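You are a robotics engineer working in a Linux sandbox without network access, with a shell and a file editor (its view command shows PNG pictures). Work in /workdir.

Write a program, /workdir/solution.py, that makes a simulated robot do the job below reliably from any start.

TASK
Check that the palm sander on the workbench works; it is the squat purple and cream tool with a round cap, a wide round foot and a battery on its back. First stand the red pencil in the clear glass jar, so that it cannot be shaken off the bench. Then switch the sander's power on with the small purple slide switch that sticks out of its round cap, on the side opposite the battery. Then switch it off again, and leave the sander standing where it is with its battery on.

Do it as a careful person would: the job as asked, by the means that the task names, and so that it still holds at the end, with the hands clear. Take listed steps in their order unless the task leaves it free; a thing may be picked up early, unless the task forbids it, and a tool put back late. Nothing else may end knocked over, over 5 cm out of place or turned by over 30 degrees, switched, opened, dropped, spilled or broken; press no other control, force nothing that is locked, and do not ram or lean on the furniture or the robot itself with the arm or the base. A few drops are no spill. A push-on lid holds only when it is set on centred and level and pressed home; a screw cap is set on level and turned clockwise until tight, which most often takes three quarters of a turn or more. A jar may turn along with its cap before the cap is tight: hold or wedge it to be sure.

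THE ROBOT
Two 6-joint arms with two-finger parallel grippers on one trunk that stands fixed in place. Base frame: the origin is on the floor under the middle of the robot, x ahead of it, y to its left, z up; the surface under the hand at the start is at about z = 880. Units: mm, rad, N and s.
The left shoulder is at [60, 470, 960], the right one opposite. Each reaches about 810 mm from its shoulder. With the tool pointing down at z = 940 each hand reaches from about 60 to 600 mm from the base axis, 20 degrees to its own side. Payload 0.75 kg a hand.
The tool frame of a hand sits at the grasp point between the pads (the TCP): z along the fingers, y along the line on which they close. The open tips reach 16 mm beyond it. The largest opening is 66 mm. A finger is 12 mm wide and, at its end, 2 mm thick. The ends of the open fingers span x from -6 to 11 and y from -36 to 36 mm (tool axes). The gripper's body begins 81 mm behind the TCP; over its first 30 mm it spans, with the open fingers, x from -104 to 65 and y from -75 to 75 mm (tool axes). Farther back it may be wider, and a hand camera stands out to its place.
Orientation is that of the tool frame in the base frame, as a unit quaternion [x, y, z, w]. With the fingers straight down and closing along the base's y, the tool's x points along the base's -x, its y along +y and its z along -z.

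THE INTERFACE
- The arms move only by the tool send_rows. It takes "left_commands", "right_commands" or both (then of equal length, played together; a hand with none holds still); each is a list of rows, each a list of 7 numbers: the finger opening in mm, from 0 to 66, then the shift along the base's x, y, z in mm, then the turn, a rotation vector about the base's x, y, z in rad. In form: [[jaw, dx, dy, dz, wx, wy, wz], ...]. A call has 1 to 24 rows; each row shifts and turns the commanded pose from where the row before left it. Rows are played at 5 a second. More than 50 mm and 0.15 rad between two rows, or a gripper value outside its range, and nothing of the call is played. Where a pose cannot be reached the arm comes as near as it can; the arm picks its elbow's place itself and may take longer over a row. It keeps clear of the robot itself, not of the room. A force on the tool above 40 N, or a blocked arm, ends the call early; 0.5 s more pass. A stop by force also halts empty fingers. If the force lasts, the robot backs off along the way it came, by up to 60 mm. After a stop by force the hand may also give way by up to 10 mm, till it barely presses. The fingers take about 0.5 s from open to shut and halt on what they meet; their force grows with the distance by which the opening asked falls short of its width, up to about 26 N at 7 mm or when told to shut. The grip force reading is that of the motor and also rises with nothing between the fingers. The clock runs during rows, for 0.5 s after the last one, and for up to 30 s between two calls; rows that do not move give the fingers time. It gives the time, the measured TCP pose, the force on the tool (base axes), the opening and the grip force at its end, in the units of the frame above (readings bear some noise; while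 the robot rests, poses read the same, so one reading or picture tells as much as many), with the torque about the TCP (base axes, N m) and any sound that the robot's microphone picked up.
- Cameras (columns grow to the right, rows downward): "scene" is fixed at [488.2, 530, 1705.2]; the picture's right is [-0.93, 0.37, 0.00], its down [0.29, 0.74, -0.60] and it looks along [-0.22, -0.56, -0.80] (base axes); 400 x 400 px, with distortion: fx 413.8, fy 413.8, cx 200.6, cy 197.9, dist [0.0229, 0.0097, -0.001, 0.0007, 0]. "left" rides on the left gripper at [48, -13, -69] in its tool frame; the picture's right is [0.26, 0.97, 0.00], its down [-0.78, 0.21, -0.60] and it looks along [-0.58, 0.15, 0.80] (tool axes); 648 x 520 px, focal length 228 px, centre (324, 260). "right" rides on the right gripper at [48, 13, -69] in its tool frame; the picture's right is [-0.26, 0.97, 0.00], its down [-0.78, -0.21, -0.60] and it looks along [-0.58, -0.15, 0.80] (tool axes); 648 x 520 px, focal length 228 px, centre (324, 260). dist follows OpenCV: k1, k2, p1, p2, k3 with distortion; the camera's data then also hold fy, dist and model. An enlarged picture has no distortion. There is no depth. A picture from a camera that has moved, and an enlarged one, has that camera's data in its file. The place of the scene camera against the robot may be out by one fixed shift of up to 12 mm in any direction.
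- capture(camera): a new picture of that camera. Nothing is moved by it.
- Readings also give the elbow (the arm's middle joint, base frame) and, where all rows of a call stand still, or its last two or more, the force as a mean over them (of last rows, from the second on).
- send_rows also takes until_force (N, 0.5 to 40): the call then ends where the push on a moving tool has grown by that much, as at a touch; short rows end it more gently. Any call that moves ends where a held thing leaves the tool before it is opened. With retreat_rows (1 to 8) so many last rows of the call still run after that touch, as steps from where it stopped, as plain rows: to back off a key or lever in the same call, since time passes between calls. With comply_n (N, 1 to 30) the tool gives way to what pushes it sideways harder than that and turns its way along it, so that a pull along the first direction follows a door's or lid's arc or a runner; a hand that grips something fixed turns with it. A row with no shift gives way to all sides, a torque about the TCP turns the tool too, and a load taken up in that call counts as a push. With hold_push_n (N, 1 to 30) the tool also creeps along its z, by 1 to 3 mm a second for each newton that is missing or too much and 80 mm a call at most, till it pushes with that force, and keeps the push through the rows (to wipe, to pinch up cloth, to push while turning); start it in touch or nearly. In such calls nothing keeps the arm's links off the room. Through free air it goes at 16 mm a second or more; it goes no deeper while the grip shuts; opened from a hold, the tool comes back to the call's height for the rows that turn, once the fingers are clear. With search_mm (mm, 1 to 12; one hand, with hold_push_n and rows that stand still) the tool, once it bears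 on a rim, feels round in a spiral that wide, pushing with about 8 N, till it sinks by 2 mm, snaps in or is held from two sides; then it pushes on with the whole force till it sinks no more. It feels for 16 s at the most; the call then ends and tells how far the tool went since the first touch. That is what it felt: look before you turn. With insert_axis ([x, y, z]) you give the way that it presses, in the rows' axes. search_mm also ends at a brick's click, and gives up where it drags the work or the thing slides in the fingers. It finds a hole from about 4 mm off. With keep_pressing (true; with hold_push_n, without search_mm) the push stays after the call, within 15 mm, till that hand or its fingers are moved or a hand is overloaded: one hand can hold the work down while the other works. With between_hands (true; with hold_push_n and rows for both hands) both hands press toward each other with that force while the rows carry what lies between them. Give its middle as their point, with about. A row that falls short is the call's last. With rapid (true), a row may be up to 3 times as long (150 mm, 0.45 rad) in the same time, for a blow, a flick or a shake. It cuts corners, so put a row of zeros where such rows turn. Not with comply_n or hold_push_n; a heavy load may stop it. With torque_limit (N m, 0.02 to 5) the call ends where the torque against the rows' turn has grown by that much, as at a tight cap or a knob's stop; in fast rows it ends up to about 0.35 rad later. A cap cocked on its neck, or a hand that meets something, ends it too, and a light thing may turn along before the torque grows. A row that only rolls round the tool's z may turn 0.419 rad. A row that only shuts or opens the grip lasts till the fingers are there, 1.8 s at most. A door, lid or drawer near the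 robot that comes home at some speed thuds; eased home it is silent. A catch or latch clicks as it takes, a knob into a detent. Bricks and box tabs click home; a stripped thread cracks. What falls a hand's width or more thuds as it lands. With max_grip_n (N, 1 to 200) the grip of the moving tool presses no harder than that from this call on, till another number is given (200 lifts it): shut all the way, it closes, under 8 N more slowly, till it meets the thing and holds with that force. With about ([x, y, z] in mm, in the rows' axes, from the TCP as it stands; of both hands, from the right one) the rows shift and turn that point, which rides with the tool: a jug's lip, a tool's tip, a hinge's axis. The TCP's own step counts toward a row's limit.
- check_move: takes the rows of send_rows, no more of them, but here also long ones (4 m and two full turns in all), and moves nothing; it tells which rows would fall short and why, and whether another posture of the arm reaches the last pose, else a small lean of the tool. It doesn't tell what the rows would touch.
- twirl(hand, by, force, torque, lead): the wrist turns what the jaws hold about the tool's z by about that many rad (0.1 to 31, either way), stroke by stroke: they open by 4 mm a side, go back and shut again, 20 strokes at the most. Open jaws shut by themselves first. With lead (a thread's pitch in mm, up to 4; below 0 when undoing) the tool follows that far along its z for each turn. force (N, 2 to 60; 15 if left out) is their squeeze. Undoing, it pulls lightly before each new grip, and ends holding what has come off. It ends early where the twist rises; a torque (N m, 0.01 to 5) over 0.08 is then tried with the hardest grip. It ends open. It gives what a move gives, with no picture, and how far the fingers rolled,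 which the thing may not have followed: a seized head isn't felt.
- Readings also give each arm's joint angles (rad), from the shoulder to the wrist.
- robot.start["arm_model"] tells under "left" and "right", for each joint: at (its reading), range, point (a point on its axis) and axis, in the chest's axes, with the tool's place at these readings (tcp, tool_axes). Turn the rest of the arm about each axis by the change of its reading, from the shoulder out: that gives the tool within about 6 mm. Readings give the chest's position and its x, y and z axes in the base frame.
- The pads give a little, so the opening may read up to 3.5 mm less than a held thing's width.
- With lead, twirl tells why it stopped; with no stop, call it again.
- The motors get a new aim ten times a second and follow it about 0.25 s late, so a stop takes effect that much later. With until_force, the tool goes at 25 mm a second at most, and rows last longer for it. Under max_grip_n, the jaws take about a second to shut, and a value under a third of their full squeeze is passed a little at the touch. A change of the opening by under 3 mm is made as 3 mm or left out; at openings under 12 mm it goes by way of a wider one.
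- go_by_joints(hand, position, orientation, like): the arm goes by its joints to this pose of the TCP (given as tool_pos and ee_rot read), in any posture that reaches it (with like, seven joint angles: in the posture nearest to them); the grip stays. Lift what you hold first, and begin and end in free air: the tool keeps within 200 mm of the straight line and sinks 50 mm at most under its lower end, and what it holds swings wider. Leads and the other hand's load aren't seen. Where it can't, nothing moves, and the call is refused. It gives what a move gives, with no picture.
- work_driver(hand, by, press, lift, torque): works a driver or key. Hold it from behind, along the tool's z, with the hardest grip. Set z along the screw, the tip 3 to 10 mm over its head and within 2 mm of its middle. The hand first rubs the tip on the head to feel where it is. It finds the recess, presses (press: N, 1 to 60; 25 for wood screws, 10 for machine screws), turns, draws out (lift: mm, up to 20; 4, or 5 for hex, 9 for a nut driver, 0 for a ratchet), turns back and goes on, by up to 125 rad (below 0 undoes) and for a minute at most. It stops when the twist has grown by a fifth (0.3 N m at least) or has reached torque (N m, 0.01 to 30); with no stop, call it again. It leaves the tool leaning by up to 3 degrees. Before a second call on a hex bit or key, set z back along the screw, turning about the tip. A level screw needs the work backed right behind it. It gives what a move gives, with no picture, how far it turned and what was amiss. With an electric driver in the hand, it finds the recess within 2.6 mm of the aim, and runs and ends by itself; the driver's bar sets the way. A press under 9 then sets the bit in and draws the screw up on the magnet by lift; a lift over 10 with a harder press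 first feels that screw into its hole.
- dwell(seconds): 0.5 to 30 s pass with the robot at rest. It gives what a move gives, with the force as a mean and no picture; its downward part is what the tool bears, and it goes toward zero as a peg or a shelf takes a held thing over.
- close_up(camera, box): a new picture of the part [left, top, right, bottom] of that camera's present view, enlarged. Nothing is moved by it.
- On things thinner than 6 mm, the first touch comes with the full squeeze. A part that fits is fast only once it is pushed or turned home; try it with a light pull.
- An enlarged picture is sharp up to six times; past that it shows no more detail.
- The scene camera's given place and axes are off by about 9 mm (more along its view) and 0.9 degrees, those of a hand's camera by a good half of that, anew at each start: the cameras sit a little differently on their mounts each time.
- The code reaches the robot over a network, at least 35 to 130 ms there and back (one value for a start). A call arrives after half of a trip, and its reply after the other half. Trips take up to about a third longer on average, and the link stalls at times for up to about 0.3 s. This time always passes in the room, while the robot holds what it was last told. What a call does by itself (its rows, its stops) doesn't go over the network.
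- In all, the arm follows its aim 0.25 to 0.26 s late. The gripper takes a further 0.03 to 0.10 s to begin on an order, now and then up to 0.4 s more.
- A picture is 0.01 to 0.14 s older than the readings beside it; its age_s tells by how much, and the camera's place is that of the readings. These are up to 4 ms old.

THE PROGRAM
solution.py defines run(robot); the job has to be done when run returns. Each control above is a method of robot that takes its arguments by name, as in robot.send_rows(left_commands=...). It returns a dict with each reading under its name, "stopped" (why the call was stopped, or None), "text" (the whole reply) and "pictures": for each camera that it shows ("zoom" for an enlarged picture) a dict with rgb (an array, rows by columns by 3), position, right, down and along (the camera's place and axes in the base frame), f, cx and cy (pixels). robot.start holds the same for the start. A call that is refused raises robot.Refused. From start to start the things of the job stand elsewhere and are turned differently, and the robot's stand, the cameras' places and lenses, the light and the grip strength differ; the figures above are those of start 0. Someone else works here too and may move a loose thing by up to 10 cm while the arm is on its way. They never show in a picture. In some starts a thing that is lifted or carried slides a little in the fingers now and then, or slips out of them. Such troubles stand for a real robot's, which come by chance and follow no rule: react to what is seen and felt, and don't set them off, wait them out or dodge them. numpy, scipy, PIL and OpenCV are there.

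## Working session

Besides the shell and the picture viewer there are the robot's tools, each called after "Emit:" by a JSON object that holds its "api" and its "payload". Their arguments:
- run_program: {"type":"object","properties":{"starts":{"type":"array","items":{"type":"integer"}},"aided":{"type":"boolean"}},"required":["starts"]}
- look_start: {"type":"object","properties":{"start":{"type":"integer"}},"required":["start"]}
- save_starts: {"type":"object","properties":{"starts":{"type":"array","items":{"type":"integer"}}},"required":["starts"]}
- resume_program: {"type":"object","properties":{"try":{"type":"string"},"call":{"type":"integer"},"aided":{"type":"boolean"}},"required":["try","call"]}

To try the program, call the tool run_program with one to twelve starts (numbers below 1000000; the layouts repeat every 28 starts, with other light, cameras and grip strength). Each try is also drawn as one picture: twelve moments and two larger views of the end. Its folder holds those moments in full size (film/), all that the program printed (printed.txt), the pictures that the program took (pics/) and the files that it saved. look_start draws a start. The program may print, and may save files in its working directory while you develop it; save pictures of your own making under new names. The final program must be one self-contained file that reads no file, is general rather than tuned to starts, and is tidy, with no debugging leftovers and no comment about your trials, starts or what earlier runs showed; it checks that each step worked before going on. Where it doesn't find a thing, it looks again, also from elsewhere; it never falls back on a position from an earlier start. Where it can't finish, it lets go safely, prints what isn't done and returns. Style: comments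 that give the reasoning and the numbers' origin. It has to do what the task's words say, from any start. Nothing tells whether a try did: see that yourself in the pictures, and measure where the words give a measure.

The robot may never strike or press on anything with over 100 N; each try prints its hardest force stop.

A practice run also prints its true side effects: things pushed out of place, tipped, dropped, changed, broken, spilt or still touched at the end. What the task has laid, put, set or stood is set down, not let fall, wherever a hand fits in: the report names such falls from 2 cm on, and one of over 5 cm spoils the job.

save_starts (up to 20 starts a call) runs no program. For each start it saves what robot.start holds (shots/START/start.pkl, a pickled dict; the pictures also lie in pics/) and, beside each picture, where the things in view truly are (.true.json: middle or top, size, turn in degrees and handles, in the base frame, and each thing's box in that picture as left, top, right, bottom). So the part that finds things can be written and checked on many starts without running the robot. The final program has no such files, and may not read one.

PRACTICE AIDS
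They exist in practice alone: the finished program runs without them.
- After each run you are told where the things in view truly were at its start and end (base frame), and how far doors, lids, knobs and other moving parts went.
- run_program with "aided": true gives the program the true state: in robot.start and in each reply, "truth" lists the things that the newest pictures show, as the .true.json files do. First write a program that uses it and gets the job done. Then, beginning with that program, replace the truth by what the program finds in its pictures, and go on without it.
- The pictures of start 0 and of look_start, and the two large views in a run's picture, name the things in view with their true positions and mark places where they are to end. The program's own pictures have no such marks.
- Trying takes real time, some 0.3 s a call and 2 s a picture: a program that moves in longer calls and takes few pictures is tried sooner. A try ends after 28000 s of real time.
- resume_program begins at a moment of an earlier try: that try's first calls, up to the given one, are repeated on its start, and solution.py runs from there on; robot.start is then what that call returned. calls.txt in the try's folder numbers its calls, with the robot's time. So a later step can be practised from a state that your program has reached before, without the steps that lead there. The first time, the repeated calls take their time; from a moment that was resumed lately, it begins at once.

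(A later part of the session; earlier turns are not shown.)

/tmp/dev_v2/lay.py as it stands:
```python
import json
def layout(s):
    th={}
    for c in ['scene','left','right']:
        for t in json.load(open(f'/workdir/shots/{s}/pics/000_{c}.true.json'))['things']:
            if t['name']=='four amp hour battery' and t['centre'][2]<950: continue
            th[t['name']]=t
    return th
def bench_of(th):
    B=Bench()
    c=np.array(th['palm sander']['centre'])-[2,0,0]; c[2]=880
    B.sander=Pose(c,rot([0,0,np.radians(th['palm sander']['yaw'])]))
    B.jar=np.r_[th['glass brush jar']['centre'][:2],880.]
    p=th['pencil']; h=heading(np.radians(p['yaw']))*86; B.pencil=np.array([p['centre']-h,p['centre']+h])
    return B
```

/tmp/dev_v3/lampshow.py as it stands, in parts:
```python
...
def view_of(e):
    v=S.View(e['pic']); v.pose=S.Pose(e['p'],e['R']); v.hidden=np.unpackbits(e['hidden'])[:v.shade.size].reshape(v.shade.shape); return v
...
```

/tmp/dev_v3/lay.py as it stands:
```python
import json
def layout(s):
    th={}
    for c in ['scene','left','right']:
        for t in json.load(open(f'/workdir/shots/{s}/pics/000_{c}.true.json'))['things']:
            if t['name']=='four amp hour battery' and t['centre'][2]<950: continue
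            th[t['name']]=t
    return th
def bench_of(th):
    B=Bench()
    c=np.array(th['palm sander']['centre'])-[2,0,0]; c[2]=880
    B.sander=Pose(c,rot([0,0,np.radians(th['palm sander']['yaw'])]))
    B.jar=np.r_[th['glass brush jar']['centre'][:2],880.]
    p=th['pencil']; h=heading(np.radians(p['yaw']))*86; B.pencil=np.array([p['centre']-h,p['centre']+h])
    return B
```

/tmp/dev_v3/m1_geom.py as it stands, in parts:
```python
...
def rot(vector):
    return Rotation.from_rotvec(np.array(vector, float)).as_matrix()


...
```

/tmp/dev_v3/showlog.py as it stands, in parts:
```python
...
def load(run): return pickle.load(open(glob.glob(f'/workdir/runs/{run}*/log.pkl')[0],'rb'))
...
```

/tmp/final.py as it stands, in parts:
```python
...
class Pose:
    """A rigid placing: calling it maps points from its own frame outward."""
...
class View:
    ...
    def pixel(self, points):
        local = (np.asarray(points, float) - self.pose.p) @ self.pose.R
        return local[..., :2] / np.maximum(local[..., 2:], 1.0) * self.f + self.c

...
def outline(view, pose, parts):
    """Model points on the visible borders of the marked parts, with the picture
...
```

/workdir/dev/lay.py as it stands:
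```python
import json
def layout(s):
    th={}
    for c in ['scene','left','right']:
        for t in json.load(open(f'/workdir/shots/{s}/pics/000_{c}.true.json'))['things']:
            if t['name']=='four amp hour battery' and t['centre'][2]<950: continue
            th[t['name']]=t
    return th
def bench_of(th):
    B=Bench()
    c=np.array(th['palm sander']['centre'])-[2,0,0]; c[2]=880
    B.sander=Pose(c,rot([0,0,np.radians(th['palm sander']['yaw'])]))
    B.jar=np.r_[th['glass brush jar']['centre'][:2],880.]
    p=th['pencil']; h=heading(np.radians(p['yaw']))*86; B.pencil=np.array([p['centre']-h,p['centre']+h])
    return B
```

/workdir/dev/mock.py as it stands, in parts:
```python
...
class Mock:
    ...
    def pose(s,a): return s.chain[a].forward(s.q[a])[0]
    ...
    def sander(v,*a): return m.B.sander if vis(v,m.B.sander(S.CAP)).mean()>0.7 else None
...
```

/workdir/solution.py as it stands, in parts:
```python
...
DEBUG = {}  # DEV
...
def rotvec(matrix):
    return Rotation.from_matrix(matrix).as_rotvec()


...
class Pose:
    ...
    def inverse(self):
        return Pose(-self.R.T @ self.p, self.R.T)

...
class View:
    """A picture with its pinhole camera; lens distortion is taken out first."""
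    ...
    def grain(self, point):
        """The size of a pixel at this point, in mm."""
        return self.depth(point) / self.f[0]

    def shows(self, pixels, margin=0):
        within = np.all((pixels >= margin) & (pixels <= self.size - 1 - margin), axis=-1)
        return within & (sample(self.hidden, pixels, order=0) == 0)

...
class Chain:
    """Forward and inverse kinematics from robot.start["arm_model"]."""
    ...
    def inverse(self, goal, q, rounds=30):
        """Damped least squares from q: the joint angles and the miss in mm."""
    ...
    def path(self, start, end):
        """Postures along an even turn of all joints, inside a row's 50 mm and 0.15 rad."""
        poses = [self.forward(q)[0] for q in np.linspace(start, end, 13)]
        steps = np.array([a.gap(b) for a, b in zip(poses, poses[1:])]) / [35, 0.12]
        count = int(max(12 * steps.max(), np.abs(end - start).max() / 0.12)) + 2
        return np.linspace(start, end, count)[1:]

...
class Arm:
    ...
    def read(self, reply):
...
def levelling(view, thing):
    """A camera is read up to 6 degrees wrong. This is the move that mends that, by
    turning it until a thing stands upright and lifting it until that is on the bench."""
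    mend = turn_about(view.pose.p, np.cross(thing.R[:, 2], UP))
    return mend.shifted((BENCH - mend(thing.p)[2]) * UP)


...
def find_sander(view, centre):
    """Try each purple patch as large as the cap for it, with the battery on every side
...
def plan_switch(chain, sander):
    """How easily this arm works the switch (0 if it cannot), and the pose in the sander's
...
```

```bash
cd /workdir/dev; cat > t151.py <<'EOF'
import sys, json, pickle, numpy as np, cv2
sys.path.insert(0,'/workdir')
import solution as S
run='/workdir/runs/023_start151'
def pic(n):
    j=json.load(open(f'{run}/pics/{n}.json')); j['rgb']=cv2.imread(f'{run}/pics/{n}.png')[...,::-1]; return j
print({k:v for k,v in pic('009_zoom').items() if k!='rgb'})
v=S.View(pic('009_zoom'))
s=S.find_sander(v,np.array([400,160,880.]))
print(s and (s.p,np.degrees(S.rotvec(s.R))),S.DEBUG)
if s:
    m=S.levelling(v,s); s=m@s; print(s.p,np.degrees(S.rotvec(s.R)))
    st=pickle.load(open('/workdir/shots/11/start.pkl','rb'))
    for a in('left','right'):
        print(a,S.plan_switch(S.Chain(st,a),s)[0])
EOF
python3 t151.py; head -12 ../runs/023_start151/calls.txt; ls ../shots | tr '\n' ' '
```

```text
{'position': [309.4, 171.8, 1289.3], 'right': [0.2331, -0.9666, 0.1069], 'down': [-0.9517, -0.2042, 0.2295], 'along': [-0.2, -0.1553, -0.9674], 'f': 256.4, 'cx': 330.2, 'cy': 292.0, 'age_s': 0.039}
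(array([557.77210168,   5.70875977, 859.07437556]), array([  1.72269593,   3.07613525, -79.12624954])) {'guess': [0.73, 0.32], 'share': 0.72}
[566.44134703 -16.66986635 880.        ] [ 9.24806902e-04  1.65138319e-03 -7.91489484e+01]
left 0
right 0
1 3.0 s send_rows
2 4.0 s send_rows
3 4.9 s send_rows
4 10.3 s send_rows
5 11.6 s send_rows
6 12.6 s send_rows
7 13.5 s send_rows
8 13.6 s close_up
9 14.0 s close_up
10 14.1 s close_up
11 14.2 s close_up
12 16.0 s send_rows
0 1 10 11 12 13 14 15 16 17 18 19 2 20 21 22 23 24 25 26 27 3 4 5 6 7 8 9 
```

Emit:
{"api": "save_starts", "payload": {"starts": [151]}}

```text
shots/151: start.pkl, pics/000_scene.true.json, pics/000_right.true.json, pics/000_left.true.json
```

```bash
cd /workdir/dev; cat > t151b.py <<'EOF'
import sys, json, pickle, numpy as np, cv2
sys.path.insert(0,'/workdir')
import solution as S
from solution import *
exec(open('lay.py').read())
for lay in [151]+list(range(28)):
    th=layout(lay); B=bench_of(th)
    st=pickle.load(open(f'/workdir/shots/{lay}/start.pkl','rb'))
    ch=[S.Chain(st,a) for a in ('left','right')]
    print(lay,B.sander.p.round(),round(th['palm sander']['yaw']),[round(S.plan_switch(c,B.sander)[0],2) for c in ch], ch[0].shoulder.round(), ch[1].shoulder.round())
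EOF
python3 t151b.py
```

```text
151 [550. -30. 880.] -90 [0, 0.42] [ 60. 470. 960.] [  60. -470.  960.]
0 [450. -30. 880.] -90 [0, 0.45] [ 60. 470. 960.] [  60. -470.  960.]
1 [450. -80. 880.] -90 [0, 0.45] [ 60. 470. 960.] [  60. -470.  960.]
2 [400. -80. 880.] -90 [0, 0.45] [ 60. 470. 960.] [  60. -470.  960.]
3 [ 400. -130.  880.] -90 [0, 0.45] [ 60. 470. 960.] [  60. -470.  960.]
4 [450. -80. 880.] -90 [0, 0.45] [ 60. 470. 960.] [  60. -470.  960.]
5 [450. -30. 880.] -90 [0, 0.45] [ 60. 470. 960.] [  60. -470.  960.]
6 [400. -30. 880.] -90 [0, 0.45] [ 60. 470. 960.] [  60. -470.  960.]
7 [400. -30. 880.] -90 [0, 0.45] [ 60. 470. 960.] [  60. -470.  960.]
8 [ 450. -130.  880.] -90 [0, 0.45] [ 60. 470. 960.] [  60. -470.  960.]
9 [400. -80. 880.] -90 [0, 0.45] [ 60. 470. 960.] [  60. -470.  960.]
10 [450. -30. 880.] -90 [0, 0.45] [ 60. 470. 960.] [  60. -470.  960.]
11 [550. -30. 880.] -90 [0, 0.42] [ 60. 470. 960.] [  60. -470.  960.]
12 [400. -80. 880.] -90 [0, 0.45] [ 60. 470. 960.] [  60. -470.  960.]
13 [ 450. -130.  880.] -90 [0, 0.45] [ 60. 470. 960.] [  60. -470.  960.]
14 [400. -80. 880.] -90 [0, 0.45] [ 60. 470. 960.] [  60. -470.  960.]
15 [400. -80. 880.] -90 [0, 0.45] [ 60. 470. 960.] [  60. -470.  960.]
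16 [500. -80. 880.] -90 [0, 0.44] [ 60. 470. 960.] [  60. -470.  960.]
17 [400. -80. 880.] -90 [0, 0.45] [ 60. 470. 960.] [  60. -470.  960.]
18 [ 450. -130.  880.] -90 [0, 0.45] [ 60. 470. 960.] [  60. -470.  960.]
19 [450.  70. 880.] -90 [0, 0.44] [ 60. 470. 960.] [  60. -470.  960.]
20 [400. -30. 880.] -90 [0, 0.45] [ 60. 470. 960.] [  60. -470.  960.]
21 [450.  70. 880.] -90 [0, 0.44] [ 60. 470. 960.] [  60. -470.  960.]
22 [450. -80. 880.] -90 [0, 0.45] [ 60. 470. 960.] [  60. -470.  960.]
23 [400. -80. 880.] -90 [0, 0.45] [ 60. 470. 960.] [  60. -470.  960.]
24 [450. -80. 880.] -90 [0, 0.45] [ 60. 470. 960.] [  60. -470.  960.]
25 [400. -80. 880.] -90 [0, 0.45] [ 60. 470. 960.] [  60. -470.  960.]
26 [400. -30. 880.] -90 [0, 0.45] [ 60. 470. 960.] [  60. -470.  960.]
27 [450. -80. 880.] -90 [0, 0.45] [ 60. 470. 960.] [  60. -470.  960.]
```

View /workdir/runs/023_start151/film.png

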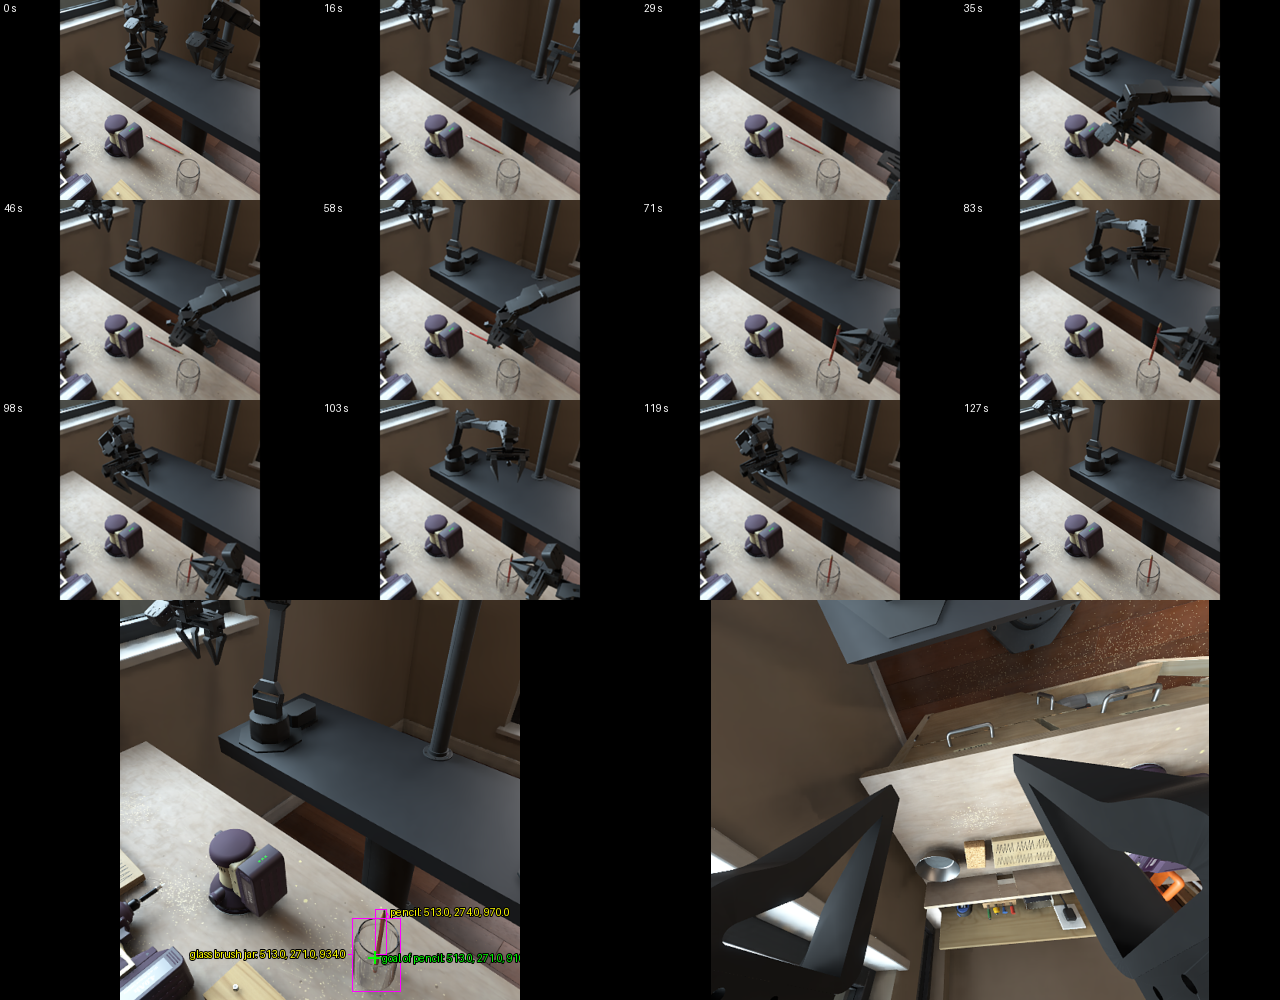

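```bash
cd /workdir/dev; cat >> t151.py <<'EOF'
s=S.find_sander(v,np.array([400,160,880.]))
im=cv2.resize(v.rgb,None,fx=4,fy=4,interpolation=cv2.INTER_CUBIC)
pts,_=S.outline(v,s,S.SANDER)
px=(v.pixel(s(pts))+0.5)*4-0.5
for p in px: cv2.circle(im,(int(p[0]),int(p[1])),1,(0,255,0),-1)
c=px.mean(0).astype(int)
cv2.imwrite('/workdir/pics/m.png',im[max(c[1]-350,0):c[1]+350,max(c[0]-400,0):c[0]+400,::-1])
st=pickle.load(open('/workdir/shots/11/start.pkl','rb')); ch=S.Chain(st,'right')
for yaw in(-100,-90,-80,-70):
    print('yaw',yaw)
    for y in(-60,-30,0,30):
        print('  y',y,[round(float(S.plan_switch(ch,S.Pose([x,y,880],S.rot([0,0,np.radians(yaw)])))[0]),2) for x in range(520,621,20)])
EOF
python3 t151.py
```

```text
{'position': [309.4, 171.8, 1289.3], 'right': [0.2331, -0.9666, 0.1069], 'down': [-0.9517, -0.2042, 0.2295], 'along': [-0.2, -0.1553, -0.9674], 'f': 256.4, 'cx': 330.2, 'cy': 292.0, 'age_s': 0.039}
(array([557.77210168,   5.70875977, 859.07437556]), array([  1.72269593,   3.07613525, -79.12624954])) {'guess': [0.73, 0.32], 'share': 0.72}
[566.44134703 -16.66986635 880.        ] [ 9.24806902e-04  1.65138319e-03 -7.91489484e+01]
left 0
right 0
yaw -100
  y -60 [0.44, 0.44, 0.44, 0.43, 0.43, 0.4]
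  y -30 [0.44, 0.44, 0.43, 0.43, 0.42, 0.36]
  y 0 [0.44, 0.44, 0.43, 0.42, 0.39, 0.3]
  y 30 [0.44, 0.43, 0.42, 0.41, 0.33, 0.22]
yaw -90
  y -60 [0.44, 0.43, 0.42, 0.4, 0.3, 0.0]
  y -30 [0.44, 0.43, 0.42, 0.35, 0.25, 0.0]
  y 0 [0.43, 0.42, 0.38, 0.29, 0.1, 0.0]
  y 30 [0.42, 0.41, 0.32, 0.22, 0.0, 0.0]
yaw -80
  y -60 [0.42, 0.38, 0.25, 0.0, 0.0, 0.0]
  y -30 [0.42, 0.33, 0.11, 0.0, 0.0, 0.0]
  y 0 [0.36, 0.27, 0.0, 0.0, 0.0, 0.0]
  y 30 [0.3, 0.06, 0.0, 0.0, 0.0, 0.0]
yaw -70
  y -60 [0.07, 0.0, 0.0, 0.0, 0.0, 0.0]
  y -30 [0.0, 0.0, 0.0, 0.0, 0.0, 0.0]
  y 0 [0.0, 0.0, 0.0, 0.0, 0.0, 0.0]
  y 30 [0.0, 0.0, 0.0, 0.0, 0.0, 0.0]
```

View /workdir/pics/m.png

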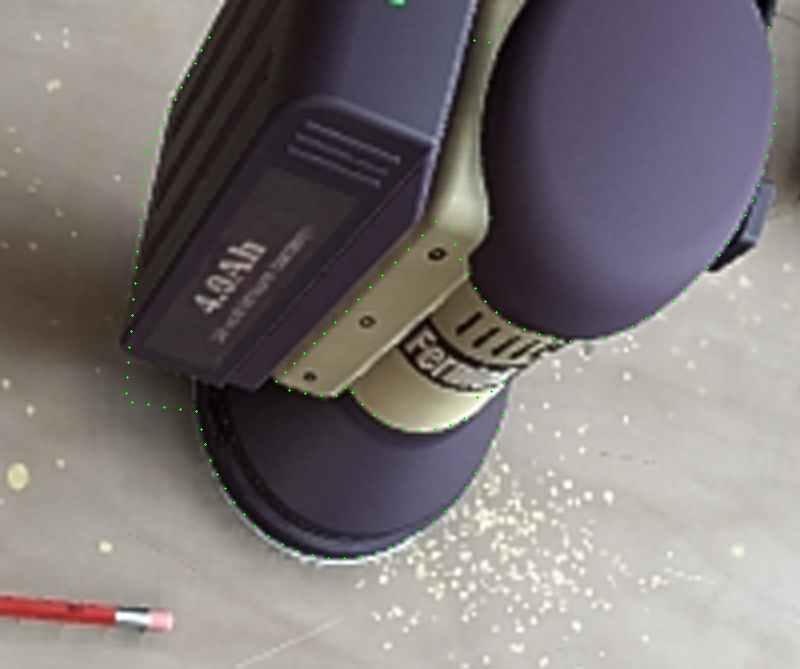

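```bash
cd /workdir/dev; cat > t_surv.py <<'EOF'
import sys, json, pickle, glob, re, numpy as np, cv2
sys.path.insert(0,'/workdir')
import solution as S
from solution import *
exec(open('lay.py').read())
ALL=np.concatenate([p for p,_ in S.SANDER])
for run in sorted(glob.glob('/workdir/runs/01[4-9]*')+glob.glob('/workdir/runs/02*')):
    st=int(run.split('start')[1]); B=bench_of(layout(st%28))
    z=sorted(glob.glob(run+'/pics/*_zoom.json'))
    if not z: continue
    j=json.load(open(z[0])); j['rgb']=cv2.imread(z[0][:-4]+'png')[...,::-1]
    v=S.View(j); S.DEBUG.clear(); s=S.find_sander(v,np.array([400,160,880.]))
    if s is None: print(run[-12:],st%28,'none'); continue
    vis=[v.shows(v.pixel(s(p))).mean() for p in (S.CAP,S.BATTERY)]
    s=S.levelling(v,s)@s
    print(run[-12:],st%28,B.sander.p[:2],(s.p-B.sander.p)[:2].round(),round(np.degrees(S.rotvec(s.R@B.sander.R.T)[2]),1),np.round(vis,2),S.DEBUG['share'],flush=True)
EOF
OMP_NUM_THREADS=1 python3 t_surv.py
```

```text
014_start110 26 [400. -30.] [26.  6.] 4.1 [1. 1.] 0.65
014_start113 1 [450. -80.] [-11.  -8.] -2.1 [1. 1.] 0.8
015_start111 27 [450. -80.] [7. 6.] 0.3 [1. 1.] 0.74
015_start112 0 [450. -30.] [9. 4.] 1.1 [1. 1.] 0.68
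015_start113 1 [450. -80.] [-11.  -9.] -2.0 [1. 1.] 0.81
015_start117 5 [450. -30.] [ 3. -4.] -1.6 [1. 1.] 0.72
015_start119 7 [400. -30.] [-15. -12.] -1.8 [1. 1.] 0.77
015_start121 9 [400. -80.] [-6.  2.] -2.4 [1. 1.] 0.84
015_start123 11 [550. -30.] [15. 10.] 7.9 [0.88 0.75] 0.71
015_start131 19 [450.  70.] [-1. -1.] 1.0 [1. 1.] 0.69
015_start135 23 [400. -80.] [-3. -5.] -1.3 [1. 1.] 0.73
016_start122 10 [450. -30.] [-10.  -5.] -1.2 [1. 1.] 0.72
016_start124 12 [400. -80.] [-16. -14.] -2.8 [1. 1.] 0.81
016_start125 13 [ 450. -130.] [ 3. -1.] 0.5 [1. 1.] 0.75
016_start126 14 [400. -80.] [-4. -1.] 0.3 [1. 1.] 0.82
016_start127 15 [400. -80.] [-5.  1.] 0.7 [1. 1.] 0.82
016_start128 16 [500. -80.] [15.  0.] 1.3 [1. 1.] 0.62
016_start129 17 [400. -80.] [ 2. -2.] -1.5 [1. 1.] 0.79
016_start130 18 [ 450. -130.] [8. 5.] 2.2 [1. 1.] 0.62
016_start132 20 [400. -30.] [-8. -8.] -4.6 [1. 1.] 0.55
016_start133 21 [450.  70.] [ -5. -17.] -3.0 [1. 1.] 0.72
016_start134 22 [450. -80.] [0. 6.] 0.7 [1. 1.] 0.66
016_start137 25 [400. -80.] [-6. -6.] -1.8 [1. 1.] 0.59
017_start140 0 [450. -30.] [-1. 16.] 0.7 [1. 1.] 0.79
017_start141 1 [450. -80.] [-14. -15.] -1.9 [1. 1.] 0.77
017_start142 2 [400. -80.] [ 8. -2.] 0.8 [1. 1.] 0.77
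017_start143 3 [ 400. -130.] [ 5. -8.] 1.2 [1. 1.] 0.82
017_start144 4 [450. -80.] [12.  7.] 1.9 [1. 1.] 0.78
017_start145 5 [450. -30.] [ 2. -5.] -1.5 [1. 1.] 0.65
017_start146 6 [400. -30.] [-1. -2.] -2.1 [1. 1.] 0.68
017_start147 7 [400. -30.] [-13. -11.] -1.7 [1. 1.] 0.75
017_start148 8 [ 450. -130.] [3. 1.] -0.6 [1. 1.] 0.76
017_start149 9 [400. -80.] [-17.   1.] -1.8 [1. 1.] 0.67
017_start150 10 [450. -30.] [-13.  -3.] -0.8 [1. 1.] 0.63
017_start161 21 [450.  70.] [ -3. -19.] -2.7 [1. 1.] 0.72
018_start140 0 [450. -30.] [-1. 16.] 0.7 [1. 1.] 0.79
023_start151 11 [550. -30.] [16. 13.] 10.9 [0.85 0.75] 0.72
023_start152 12 [400. -80.] [-11. -12.] -2.0 [1. 1.] 0.85
023_start153 13 [ 450. -130.] [5. 2.] -0.1 [1. 1.] 0.78
023_start154 14 [400. -80.] [6. 0.] 1.1 [1. 1.] 0.79
023_start155 15 [400. -80.] [ 7. -1.] 1.6 [1. 1.] 0.83
023_start156 16 [500. -80.] [3. 2.] -0.5 [1. 1.] 0.74
023_start157 17 [400. -80.] [ 4. -3.] -1.1 [1. 1.] 0.86
023_start158 18 [ 450. -130.] [10. -0.] 2.4 [1. 1.] 0.79
023_start159 19 [450.  70.] [ 9. -2.] 1.4 [1. 1.] 0.66
023_start160 20 [400. -30.] [-15.  -1.] -4.0 [1. 1.] 0.56
023_start162 22 [450. -80.] [3. 8.] 0.8 [1. 1.] 0.78
023_start170 2 [400. -80.] [2. 6.] 0.4 [1. 1.] 0.79
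```

```bash
cd /workdir/runs; for r in $(ls -d 01[3-6]*); do if [ -f $r/notes.txt ]; then echo -n "$r lay $(( ${r##*start} % 28 )): "; grep -A1 -E "look [0-9]+ sander" $r/notes.txt | grep -E "^ +sander" | sed -n '1p;2p;6p' | sed -E 's/array//g; s/, .tip.*//; s/ +/ /g' | tr '\n' ' '; echo; fi; done | cut -c1-250 | tail -42
```

```text
013_start110 lay 26:  sander (([393. , -27.1, 884.1]), ([ -0.8, 1.3, -91. ])) {'fingers': (0.94, ([-5. , 2.3, -3.7]), ([ 0.6, -0.3, 1. ])), 'guess': [0.61, 0.41], 'share': 0.81}  sander (([394.5, -27.9, 881.6]), ([ -0.8, 1.3, -90.5])  sander (([393.7
013_start111 lay 27: 
013_start112 lay 0: 
013_start113 lay 1:  sander (([454.8, -69.7, 889.3]), ([ 1.3, 1.5, -91. ])) {'fingers': (0.93, ([-5. , -0.9, 3.4]), ([-0.2, -0.7, -1.2])), 'guess': [0.54, 0.43], 'share': 0.84}  sander (([452.1, -71.8, 884.7]), ([ 1.2, 1.5, -91.1])  sander (([461.2, 
013_start114 lay 2:  sander (([398.6, -88.5, 873.8]), ([ -1. , -1.2, -88.7])) {'fingers': (1.0, ([0.8, 0. , 8.1]), ([ 0.1, -0. , 0.1])), 'guess': [0.78, 0.48], 'share': 0.84}  sander (([400.2, -87.5, 876.4]), ([ -0.9, -1.2, -88.3])  sander (([400.3, 
013_start115 lay 3:  sander (([ 414.2, -119. , 888.4]), ([ 2.2, 0.9, -93.6])) {'fingers': (0.88, ([ 0.8, -2.8, -4.5]), ([-0.9, -0.4, 0.3])), 'guess': [0.53, 0.49], 'share': 0.84}  sander (([ 409.1, -119.8, 886.5]), ([ 2.6, 1. , -92.8])  sander (([ 40
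013_start116 lay 4:  sander (([446.1, -76.1, 886.4]), ([ -0.5, 2.3, -91. ])) {'fingers': (1.0, ([ 7.7, 3. , -3.1]), ([-0.5, 0.1, -0.2])), 'guess': [0.6, 0.51], 'share': 0.84}  sander (([448.4, -77.7, 884.1]), ([ -0.5, 2.3, -91.2])  sander (([449. , -
013_start117 lay 5:  sander (([443.9, -30.9, 883.1]), ([ 0.3, 0.4, -88.1])) {'fingers': (0.95, ([ 1.9, -0.3, -1.7]), ([0.3, 0.1, 0.2])), 'guess': [0.64, 0.41], 'share': 0.82}  sander (([444.3, -32.7, 882. ]), ([ -0.4, 0.8, -87.8])  sander (([443.8, -
013_start118 lay 6:  sander (([395.9, -14.3, 899.5]), ([ 2. , 4.1, -91.1])) {'fingers': (1.0, ([ 9. , 4.6, -4.1]), ([-0.4, 0. , 0.1])), 'guess': [0.56, 0.46], 'share': 0.86}  sander (([395. , -18.6, 893.3]), ([ 1.5, 4.5, -91.2])  sander (([395.4, -18
013_start119 lay 7:  sander (([389.2, -57.9, 859.8]), ([ -3.9, -2.8, -85.6])) {'fingers': (0.99, ([ 1.8, -4.5, 8.6]), ([0.6, 0.5, 0.1])), 'guess': [0.47, 0.3], 'share': 0.84}  sander (([396.9, -53.4, 869.5]), ([ -3.7, -2.7, -85.8])  sander (([398.9, 
013_start120 lay 8:  sander (([ 444.8, -117.4, 895.4]), ([ 1. , 3.8, -91.3])) {'fingers': (0.98, ([ 1.1, -0.9, 0.2]), ([0.3, 0.1, 0.1])), 'guess': [0.51, 0.36], 'share': 0.87}  sander (([ 445. , -121.3, 889.1]), ([ 0.5, 3.9, -91.6])  sander (([ 444.4
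013_start121 lay 9: 
014_start110 lay 26: 
014_start113 lay 1:  sander (([450.1, -69.4, 889.5]), ([ 1.2, 1.7, -89.9])) {'fingers': (1.0, ([-5., -1., 4.]), ([ 0.6, -0.6, -0.3])), 'guess': [0.61, 0.44], 'share': 0.84}  sander (([449. , -72. , 885.1]), ([ 0.7, 1.9, -90. ])  sander (([449.1, -72.
015_start111 lay 27:  sander (([455.4, -90.5, 868.7]), ([ -1.7, -2.5, -90.7])) {'fingers': (1.0, ([12.9, 2.2, -7.6]), ([-0.2, -0.1, -0.2])), 'guess': [0.66, 0.44], 'share': 0.84}  sander (([456.5, -85.4, 874.4]), ([ -0.7, -2.9, -90.1])  sander (([456
015_start112 lay 0:  sander (([449.9, -28.5, 882.9]), ([ 0.1, 0.5, -90. ])) {'fingers': (1.0, ([-4.8, 9.4, 4.2]), ([-0.6, 0.4, -0. ])), 'guess': [0.68, 0.42], 'share': 0.87}  sander (([449.8, -28.7, 882.5]), ([ 0. , 0.7, -90. ])  sander (([450. , -29
015_start113 lay 1:  sander (([451.5, -70.2, 889. ]), ([ 1.2, 1.6, -90.1])) {'fingers': (1.0, ([-5.1, -0.6, 3.8]), ([ 0.5, -0.7, -0.4])), 'guess': [0.63, 0.42], 'share': 0.87}  sander (([449.4, -72.3, 884.9]), ([ 0.7, 1.7, -90.1])  sander (([450.3, -
015_start117 lay 5:  sander (([442.6, -30.4, 883.3]), ([ 0.2, 0.5, -87.9])) {'fingers': (1.0, ([ 2.3, -0.5, -1.8]), ([0.4, 0.1, 0.4])), 'guess': [0.59, 0.4], 'share': 0.82}  sander (([443. , -31.9, 882.3]), ([ -0.3, 1. , -87.5])  sander (([443.1, -32
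015_start119 lay 7:  sander (([391. , -59.5, 859.5]), ([ -4. , -3.1, -86. ])) {'fingers': (1.0, ([ 1.6, -4.7, 8.7]), ([ 0.1, 0.2, -0.3])), 'guess': [0.47, 0.29], 'share': 0.84}  sander (([398.5, -54.3, 868.9]), ([ -3.7, -3.1, -86.3])  sander (([400.5
015_start121 lay 9:  sander (([402. , -68.5, 892.9]), ([ 1.5, 2.2, -92.7])) {'fingers': (1.0, ([-6.8, -1.8, 2.9]), ([-0.9, -0.2, -0.4])), 'guess': [0.53, 0.45], 'share': 0.87}  sander (([399.3, -68.9, 889.1]), ([ 1.8, 2.3, -92.5])  sander (([398.5, -
015_start123 lay 11:  sander (([549. , -33.4, 877.3]), ([ -1.2, 0.4, -94.6])) {'fingers': (1.0, ([-0.9, 0.5, 7.8]), ([-0.2, 0.3, -0.7])), 'guess': [0.82, 0.44], 'share': 0.76}  sander (([546.7, -32.9, 876.6]), ([ -1.7, 0.3, -92.1])  sander (([553. , 
015_start131 lay 19:  sander (([452.8, 83.1, 889.2]), ([ 2. , 0.5, -93.5])) {'fingers': (0.86, ([ 5.6, 8.1, -12.6]), ([-0.1, 0.1, 0.4])), 'guess': [0.62, 0.49], 'share': 0.72}  sander (([454.6, 79.5, 887.4]), ([ 2.3, 0.4, -89.9])  sander (([456.8, 78
015_start135 lay 23:  sander (([401.8, -93. , 868.9]), ([ -2.1, -1.7, -90.5])) {'fingers': (1.0, ([-2.3, -2.7, 1.3]), ([ 0.5, -0.1, -0. ])), 'guess': [0.65, 0.43], 'share': 0.86}  sander (([404.2, -88.9, 875. ]), ([ -1.1, -1.9, -90.1])  sander (([404
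016_start122 lay 10:  sander (([433.3, -30.5, 883.5]), ([ -1.8, 2.6, -88.8])) {'fingers': (1.0, ([ 2.6, -9.5, 5.6]), ([ 0.4, -0.4, -0. ])), 'guess': [0.72, 0.41], 'share': 0.85}  sander (([438.7, -33.4, 882.2]), ([ -2.1, 2.6, -89.6])  sander (([438. 
016_start124 lay 12:  sander (([414. , -71.8, 885.9]), ([ 3.2, -1.9, -89.2])) {'fingers': (0.95, ([-3.6, -1.7, 14.6]), ([-0.4, 0.3, 0.3])), 'guess': [0.56, 0.4], 'share': 0.83}  sander (([405.8, -70.2, 884.1]), ([ 3.2, -1. , -88.4])  sander (([406. ,
016_start125 lay 13:  sander (([ 457.1, -123.1, 887.1]), ([ 1.3, 0. , -92. ])) {'fingers': (0.84, ([5.2, 5.1, 2.5]), ([-0.4, -0.2, -0.4])), 'guess': [0.58, 0.39], 'share': 0.85}  sander (([ 453.3, -121.7, 885.5]), ([ 1.8, 0.3, -91.6])  sander (([ 452
016_start126 lay 14:  sander (([396.6, -82.2, 877.3]), ([ -0.9, -0.4, -89.1])) {'fingers': (1.0, ([3. , 3.8, 4. ]), ([ 0.3, -0.3, -0. ])), 'guess': [0.82, 0.34], 'share': 0.85}  sander (([398.6, -81.7, 879.2]), ([ -0.7, -0.2, -88.9])  sander (([398.4
016_start127 lay 15:  sander (([394.6, -91.1, 872.7]), ([ -1. , -1.7, -86.1])) {'fingers': (0.99, ([-4.3, 2.4, 4. ]), ([ 0.4, -0.6, 0.2])), 'guess': [0.76, 0.52], 'share': 0.86}  sander (([396.4, -88.6, 876.7]), ([ -1.4, -1.1, -85.9])  sander (([396.
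016_start128 lay 16:  sander (([502.3, -80.6, 878.1]), ([ -0.5, 0.6, -95.7])) {'fingers': (1.0, ([-3.5, 1. , 4.7]), ([-0.2, 0. , -0.5])), 'guess': [0.6, 0.4], 'share': 0.72}  sander (([504. , -81.8, 878.8]), ([ -0.4, 0.1, -89.9])  sander (([504.1, -8
016_start129 lay 17:  sander (([401.8, -82.3, 877.7]), ([ 0.1, -1.5, -88.8])) {'fingers': (1.0, ([10.5, 6.5, -9.1]), ([0.4, 0.3, 0.5])), 'guess': [0.79, 0.53], 'share': 0.84}  sander (([400.7, -80.1, 879.6]), ([ 0.3, -1.1, -88.8])  sander (([401.2, -
016_start130 lay 18:  sander (([ 459.8, -134.3, 873.6]), ([ -0.7, -2. , -91.7])) {'fingers': (0.95, ([ 3.6, 2.5, -3.8]), ([-0.1, -0.1, -0. ])), 'guess': [0.71, 0.53], 'share': 0.86}  sander (([ 457.8, -132.6, 877. ]), ([ 0.3, -2.4, -90.6])  sander ((
016_start132 lay 20:  sander (([394.4, -34.2, 878.2]), ([ -1.4, 0.8, -89.7])) {'fingers': (1.0, ([-7.7, -3.5, 8.5]), ([ 0. , -0.1, -0.3])), 'guess': [0.76, 0.34], 'share': 0.84}  sander (([397.4, -35.5, 879.2]), ([ -1.4, 0.6, -89.9])  sander (([397.3
016_start133 lay 21:  sander (([438.2, 82.3, 892.9]), ([ -0.3, 4.4, -90.9])) {'fingers': (1.0, ([ 4.2, -1.6, 2.9]), ([ 0.3, -0. , 0.3])), 'guess': [0.49, 0.42], 'share': 0.85}  sander (([443.1, 77.8, 891.7]), ([ -0.5, 4.9, -92. ])  sander (([444.4, 7
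016_start134 lay 22:  sander (([443.1, -79.6, 881.5]), ([ -0.4, 0.8, -87.6])) {'fingers': (1.0, ([-0.5, 0.8, -5.9]), ([ 0.3, 0.2, -0.1])), 'guess': [0.87, 0.45], 'share': 0.84}  sander (([444.5, -81.1, 880.1]), ([ -1.2, 1.1, -87.7])  sander (([447.9,
016_start137 lay 25:  sander (([401.2, -94.1, 866.2]), ([ -2.7, -2.4, -89.8])) {'fingers': (1.0, ([-5. , 1.8, 1.5]), ([ 0.2, 0.4, -0.3])), 'guess': [0.65, 0.36], 'share': 0.83}  sander (([404.3, -88.8, 873. ]), ([ -1.7, -2.7, -89.5])  sander (([405. 
```

```bash
cd /workdir/dev; cat > t_bat.py <<'EOF'
import sys, json, pickle, glob, re, numpy as np, cv2
sys.path.insert(0,'/workdir')
import solution as S
from lampshow import view_of
ims=[]
for run,tag,n in [('016_start128','sander far',0),('015_start123','sander far',0),('015_start131','sander far',0),('016_start132','survey',0),('016_start128','survey',0),('016_start128','watch',0)]:
    L=[e for e in pickle.load(open(f'/workdir/runs/{run}/log.pkl','rb')) if e['tag']==tag]
    v=view_of(L[n]); S.DEBUG.clear(); s=S.find_sander(v,np.array([450,-30,880.]))
    if s is None: print(run,tag,'none'); continue
    print(run,tag,s.p.round(),np.degrees(S.rotvec(s.R)).round(1),S.DEBUG['share'],'eye in sander',s.inverse()(v.pose.p).round())
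    k=v.grain(s([0,0,70]))*2.2
    im=cv2.resize(v.rgb,None,fx=k,fy=k,interpolation=cv2.INTER_CUBIC)
    im=(255*(im/255.)**0.7).astype(np.uint8)
    pts,_=S.outline(v,s,S.SANDER)
    px=(v.pixel(s(pts))+0.5)*k-0.5
    for p in px: cv2.circle(im,(int(p[0]),int(p[1])),1,(0,255,0),-1)
    c=(px.min(0)+px.max(0))/2
    ims.append(cv2.getRectSubPix(im,(500,500),(float(c[0]),float(c[1]))))
while len(ims)%3: ims.append(ims[0]*0)
cv2.imwrite('/workdir/pics/m.png',np.vstack([np.hstack(ims[k:k+3]) for k in range(0,len(ims),3)])[...,::-1])
EOF
OMP_NUM_THREADS=1 python3 t_bat.py
```

```text
016_start128 sander far [502. -81. 878.] [ -0.5   0.6 -95.7] 0.72 eye in sander [208. -86. 315.]
015_start123 sander far [549. -33. 877.] [ -1.2   0.4 -94.6] 0.77 eye in sander [201. -68. 317.]
015_start131 sander far [453.  83. 889.] [  2.    0.5 -93.5] 0.72 eye in sander [198. -90. 300.]
016_start132 survey [372. -46. 885.] [ -3.2   1.2 -94.6] 0.56 eye in sander [-203.  -99.  406.]
016_start128 survey [515. -50. 863.] [  3.2   3.2 -88.6] 0.62 eye in sander [-258. -200.  410.]
016_start128 watch none
```

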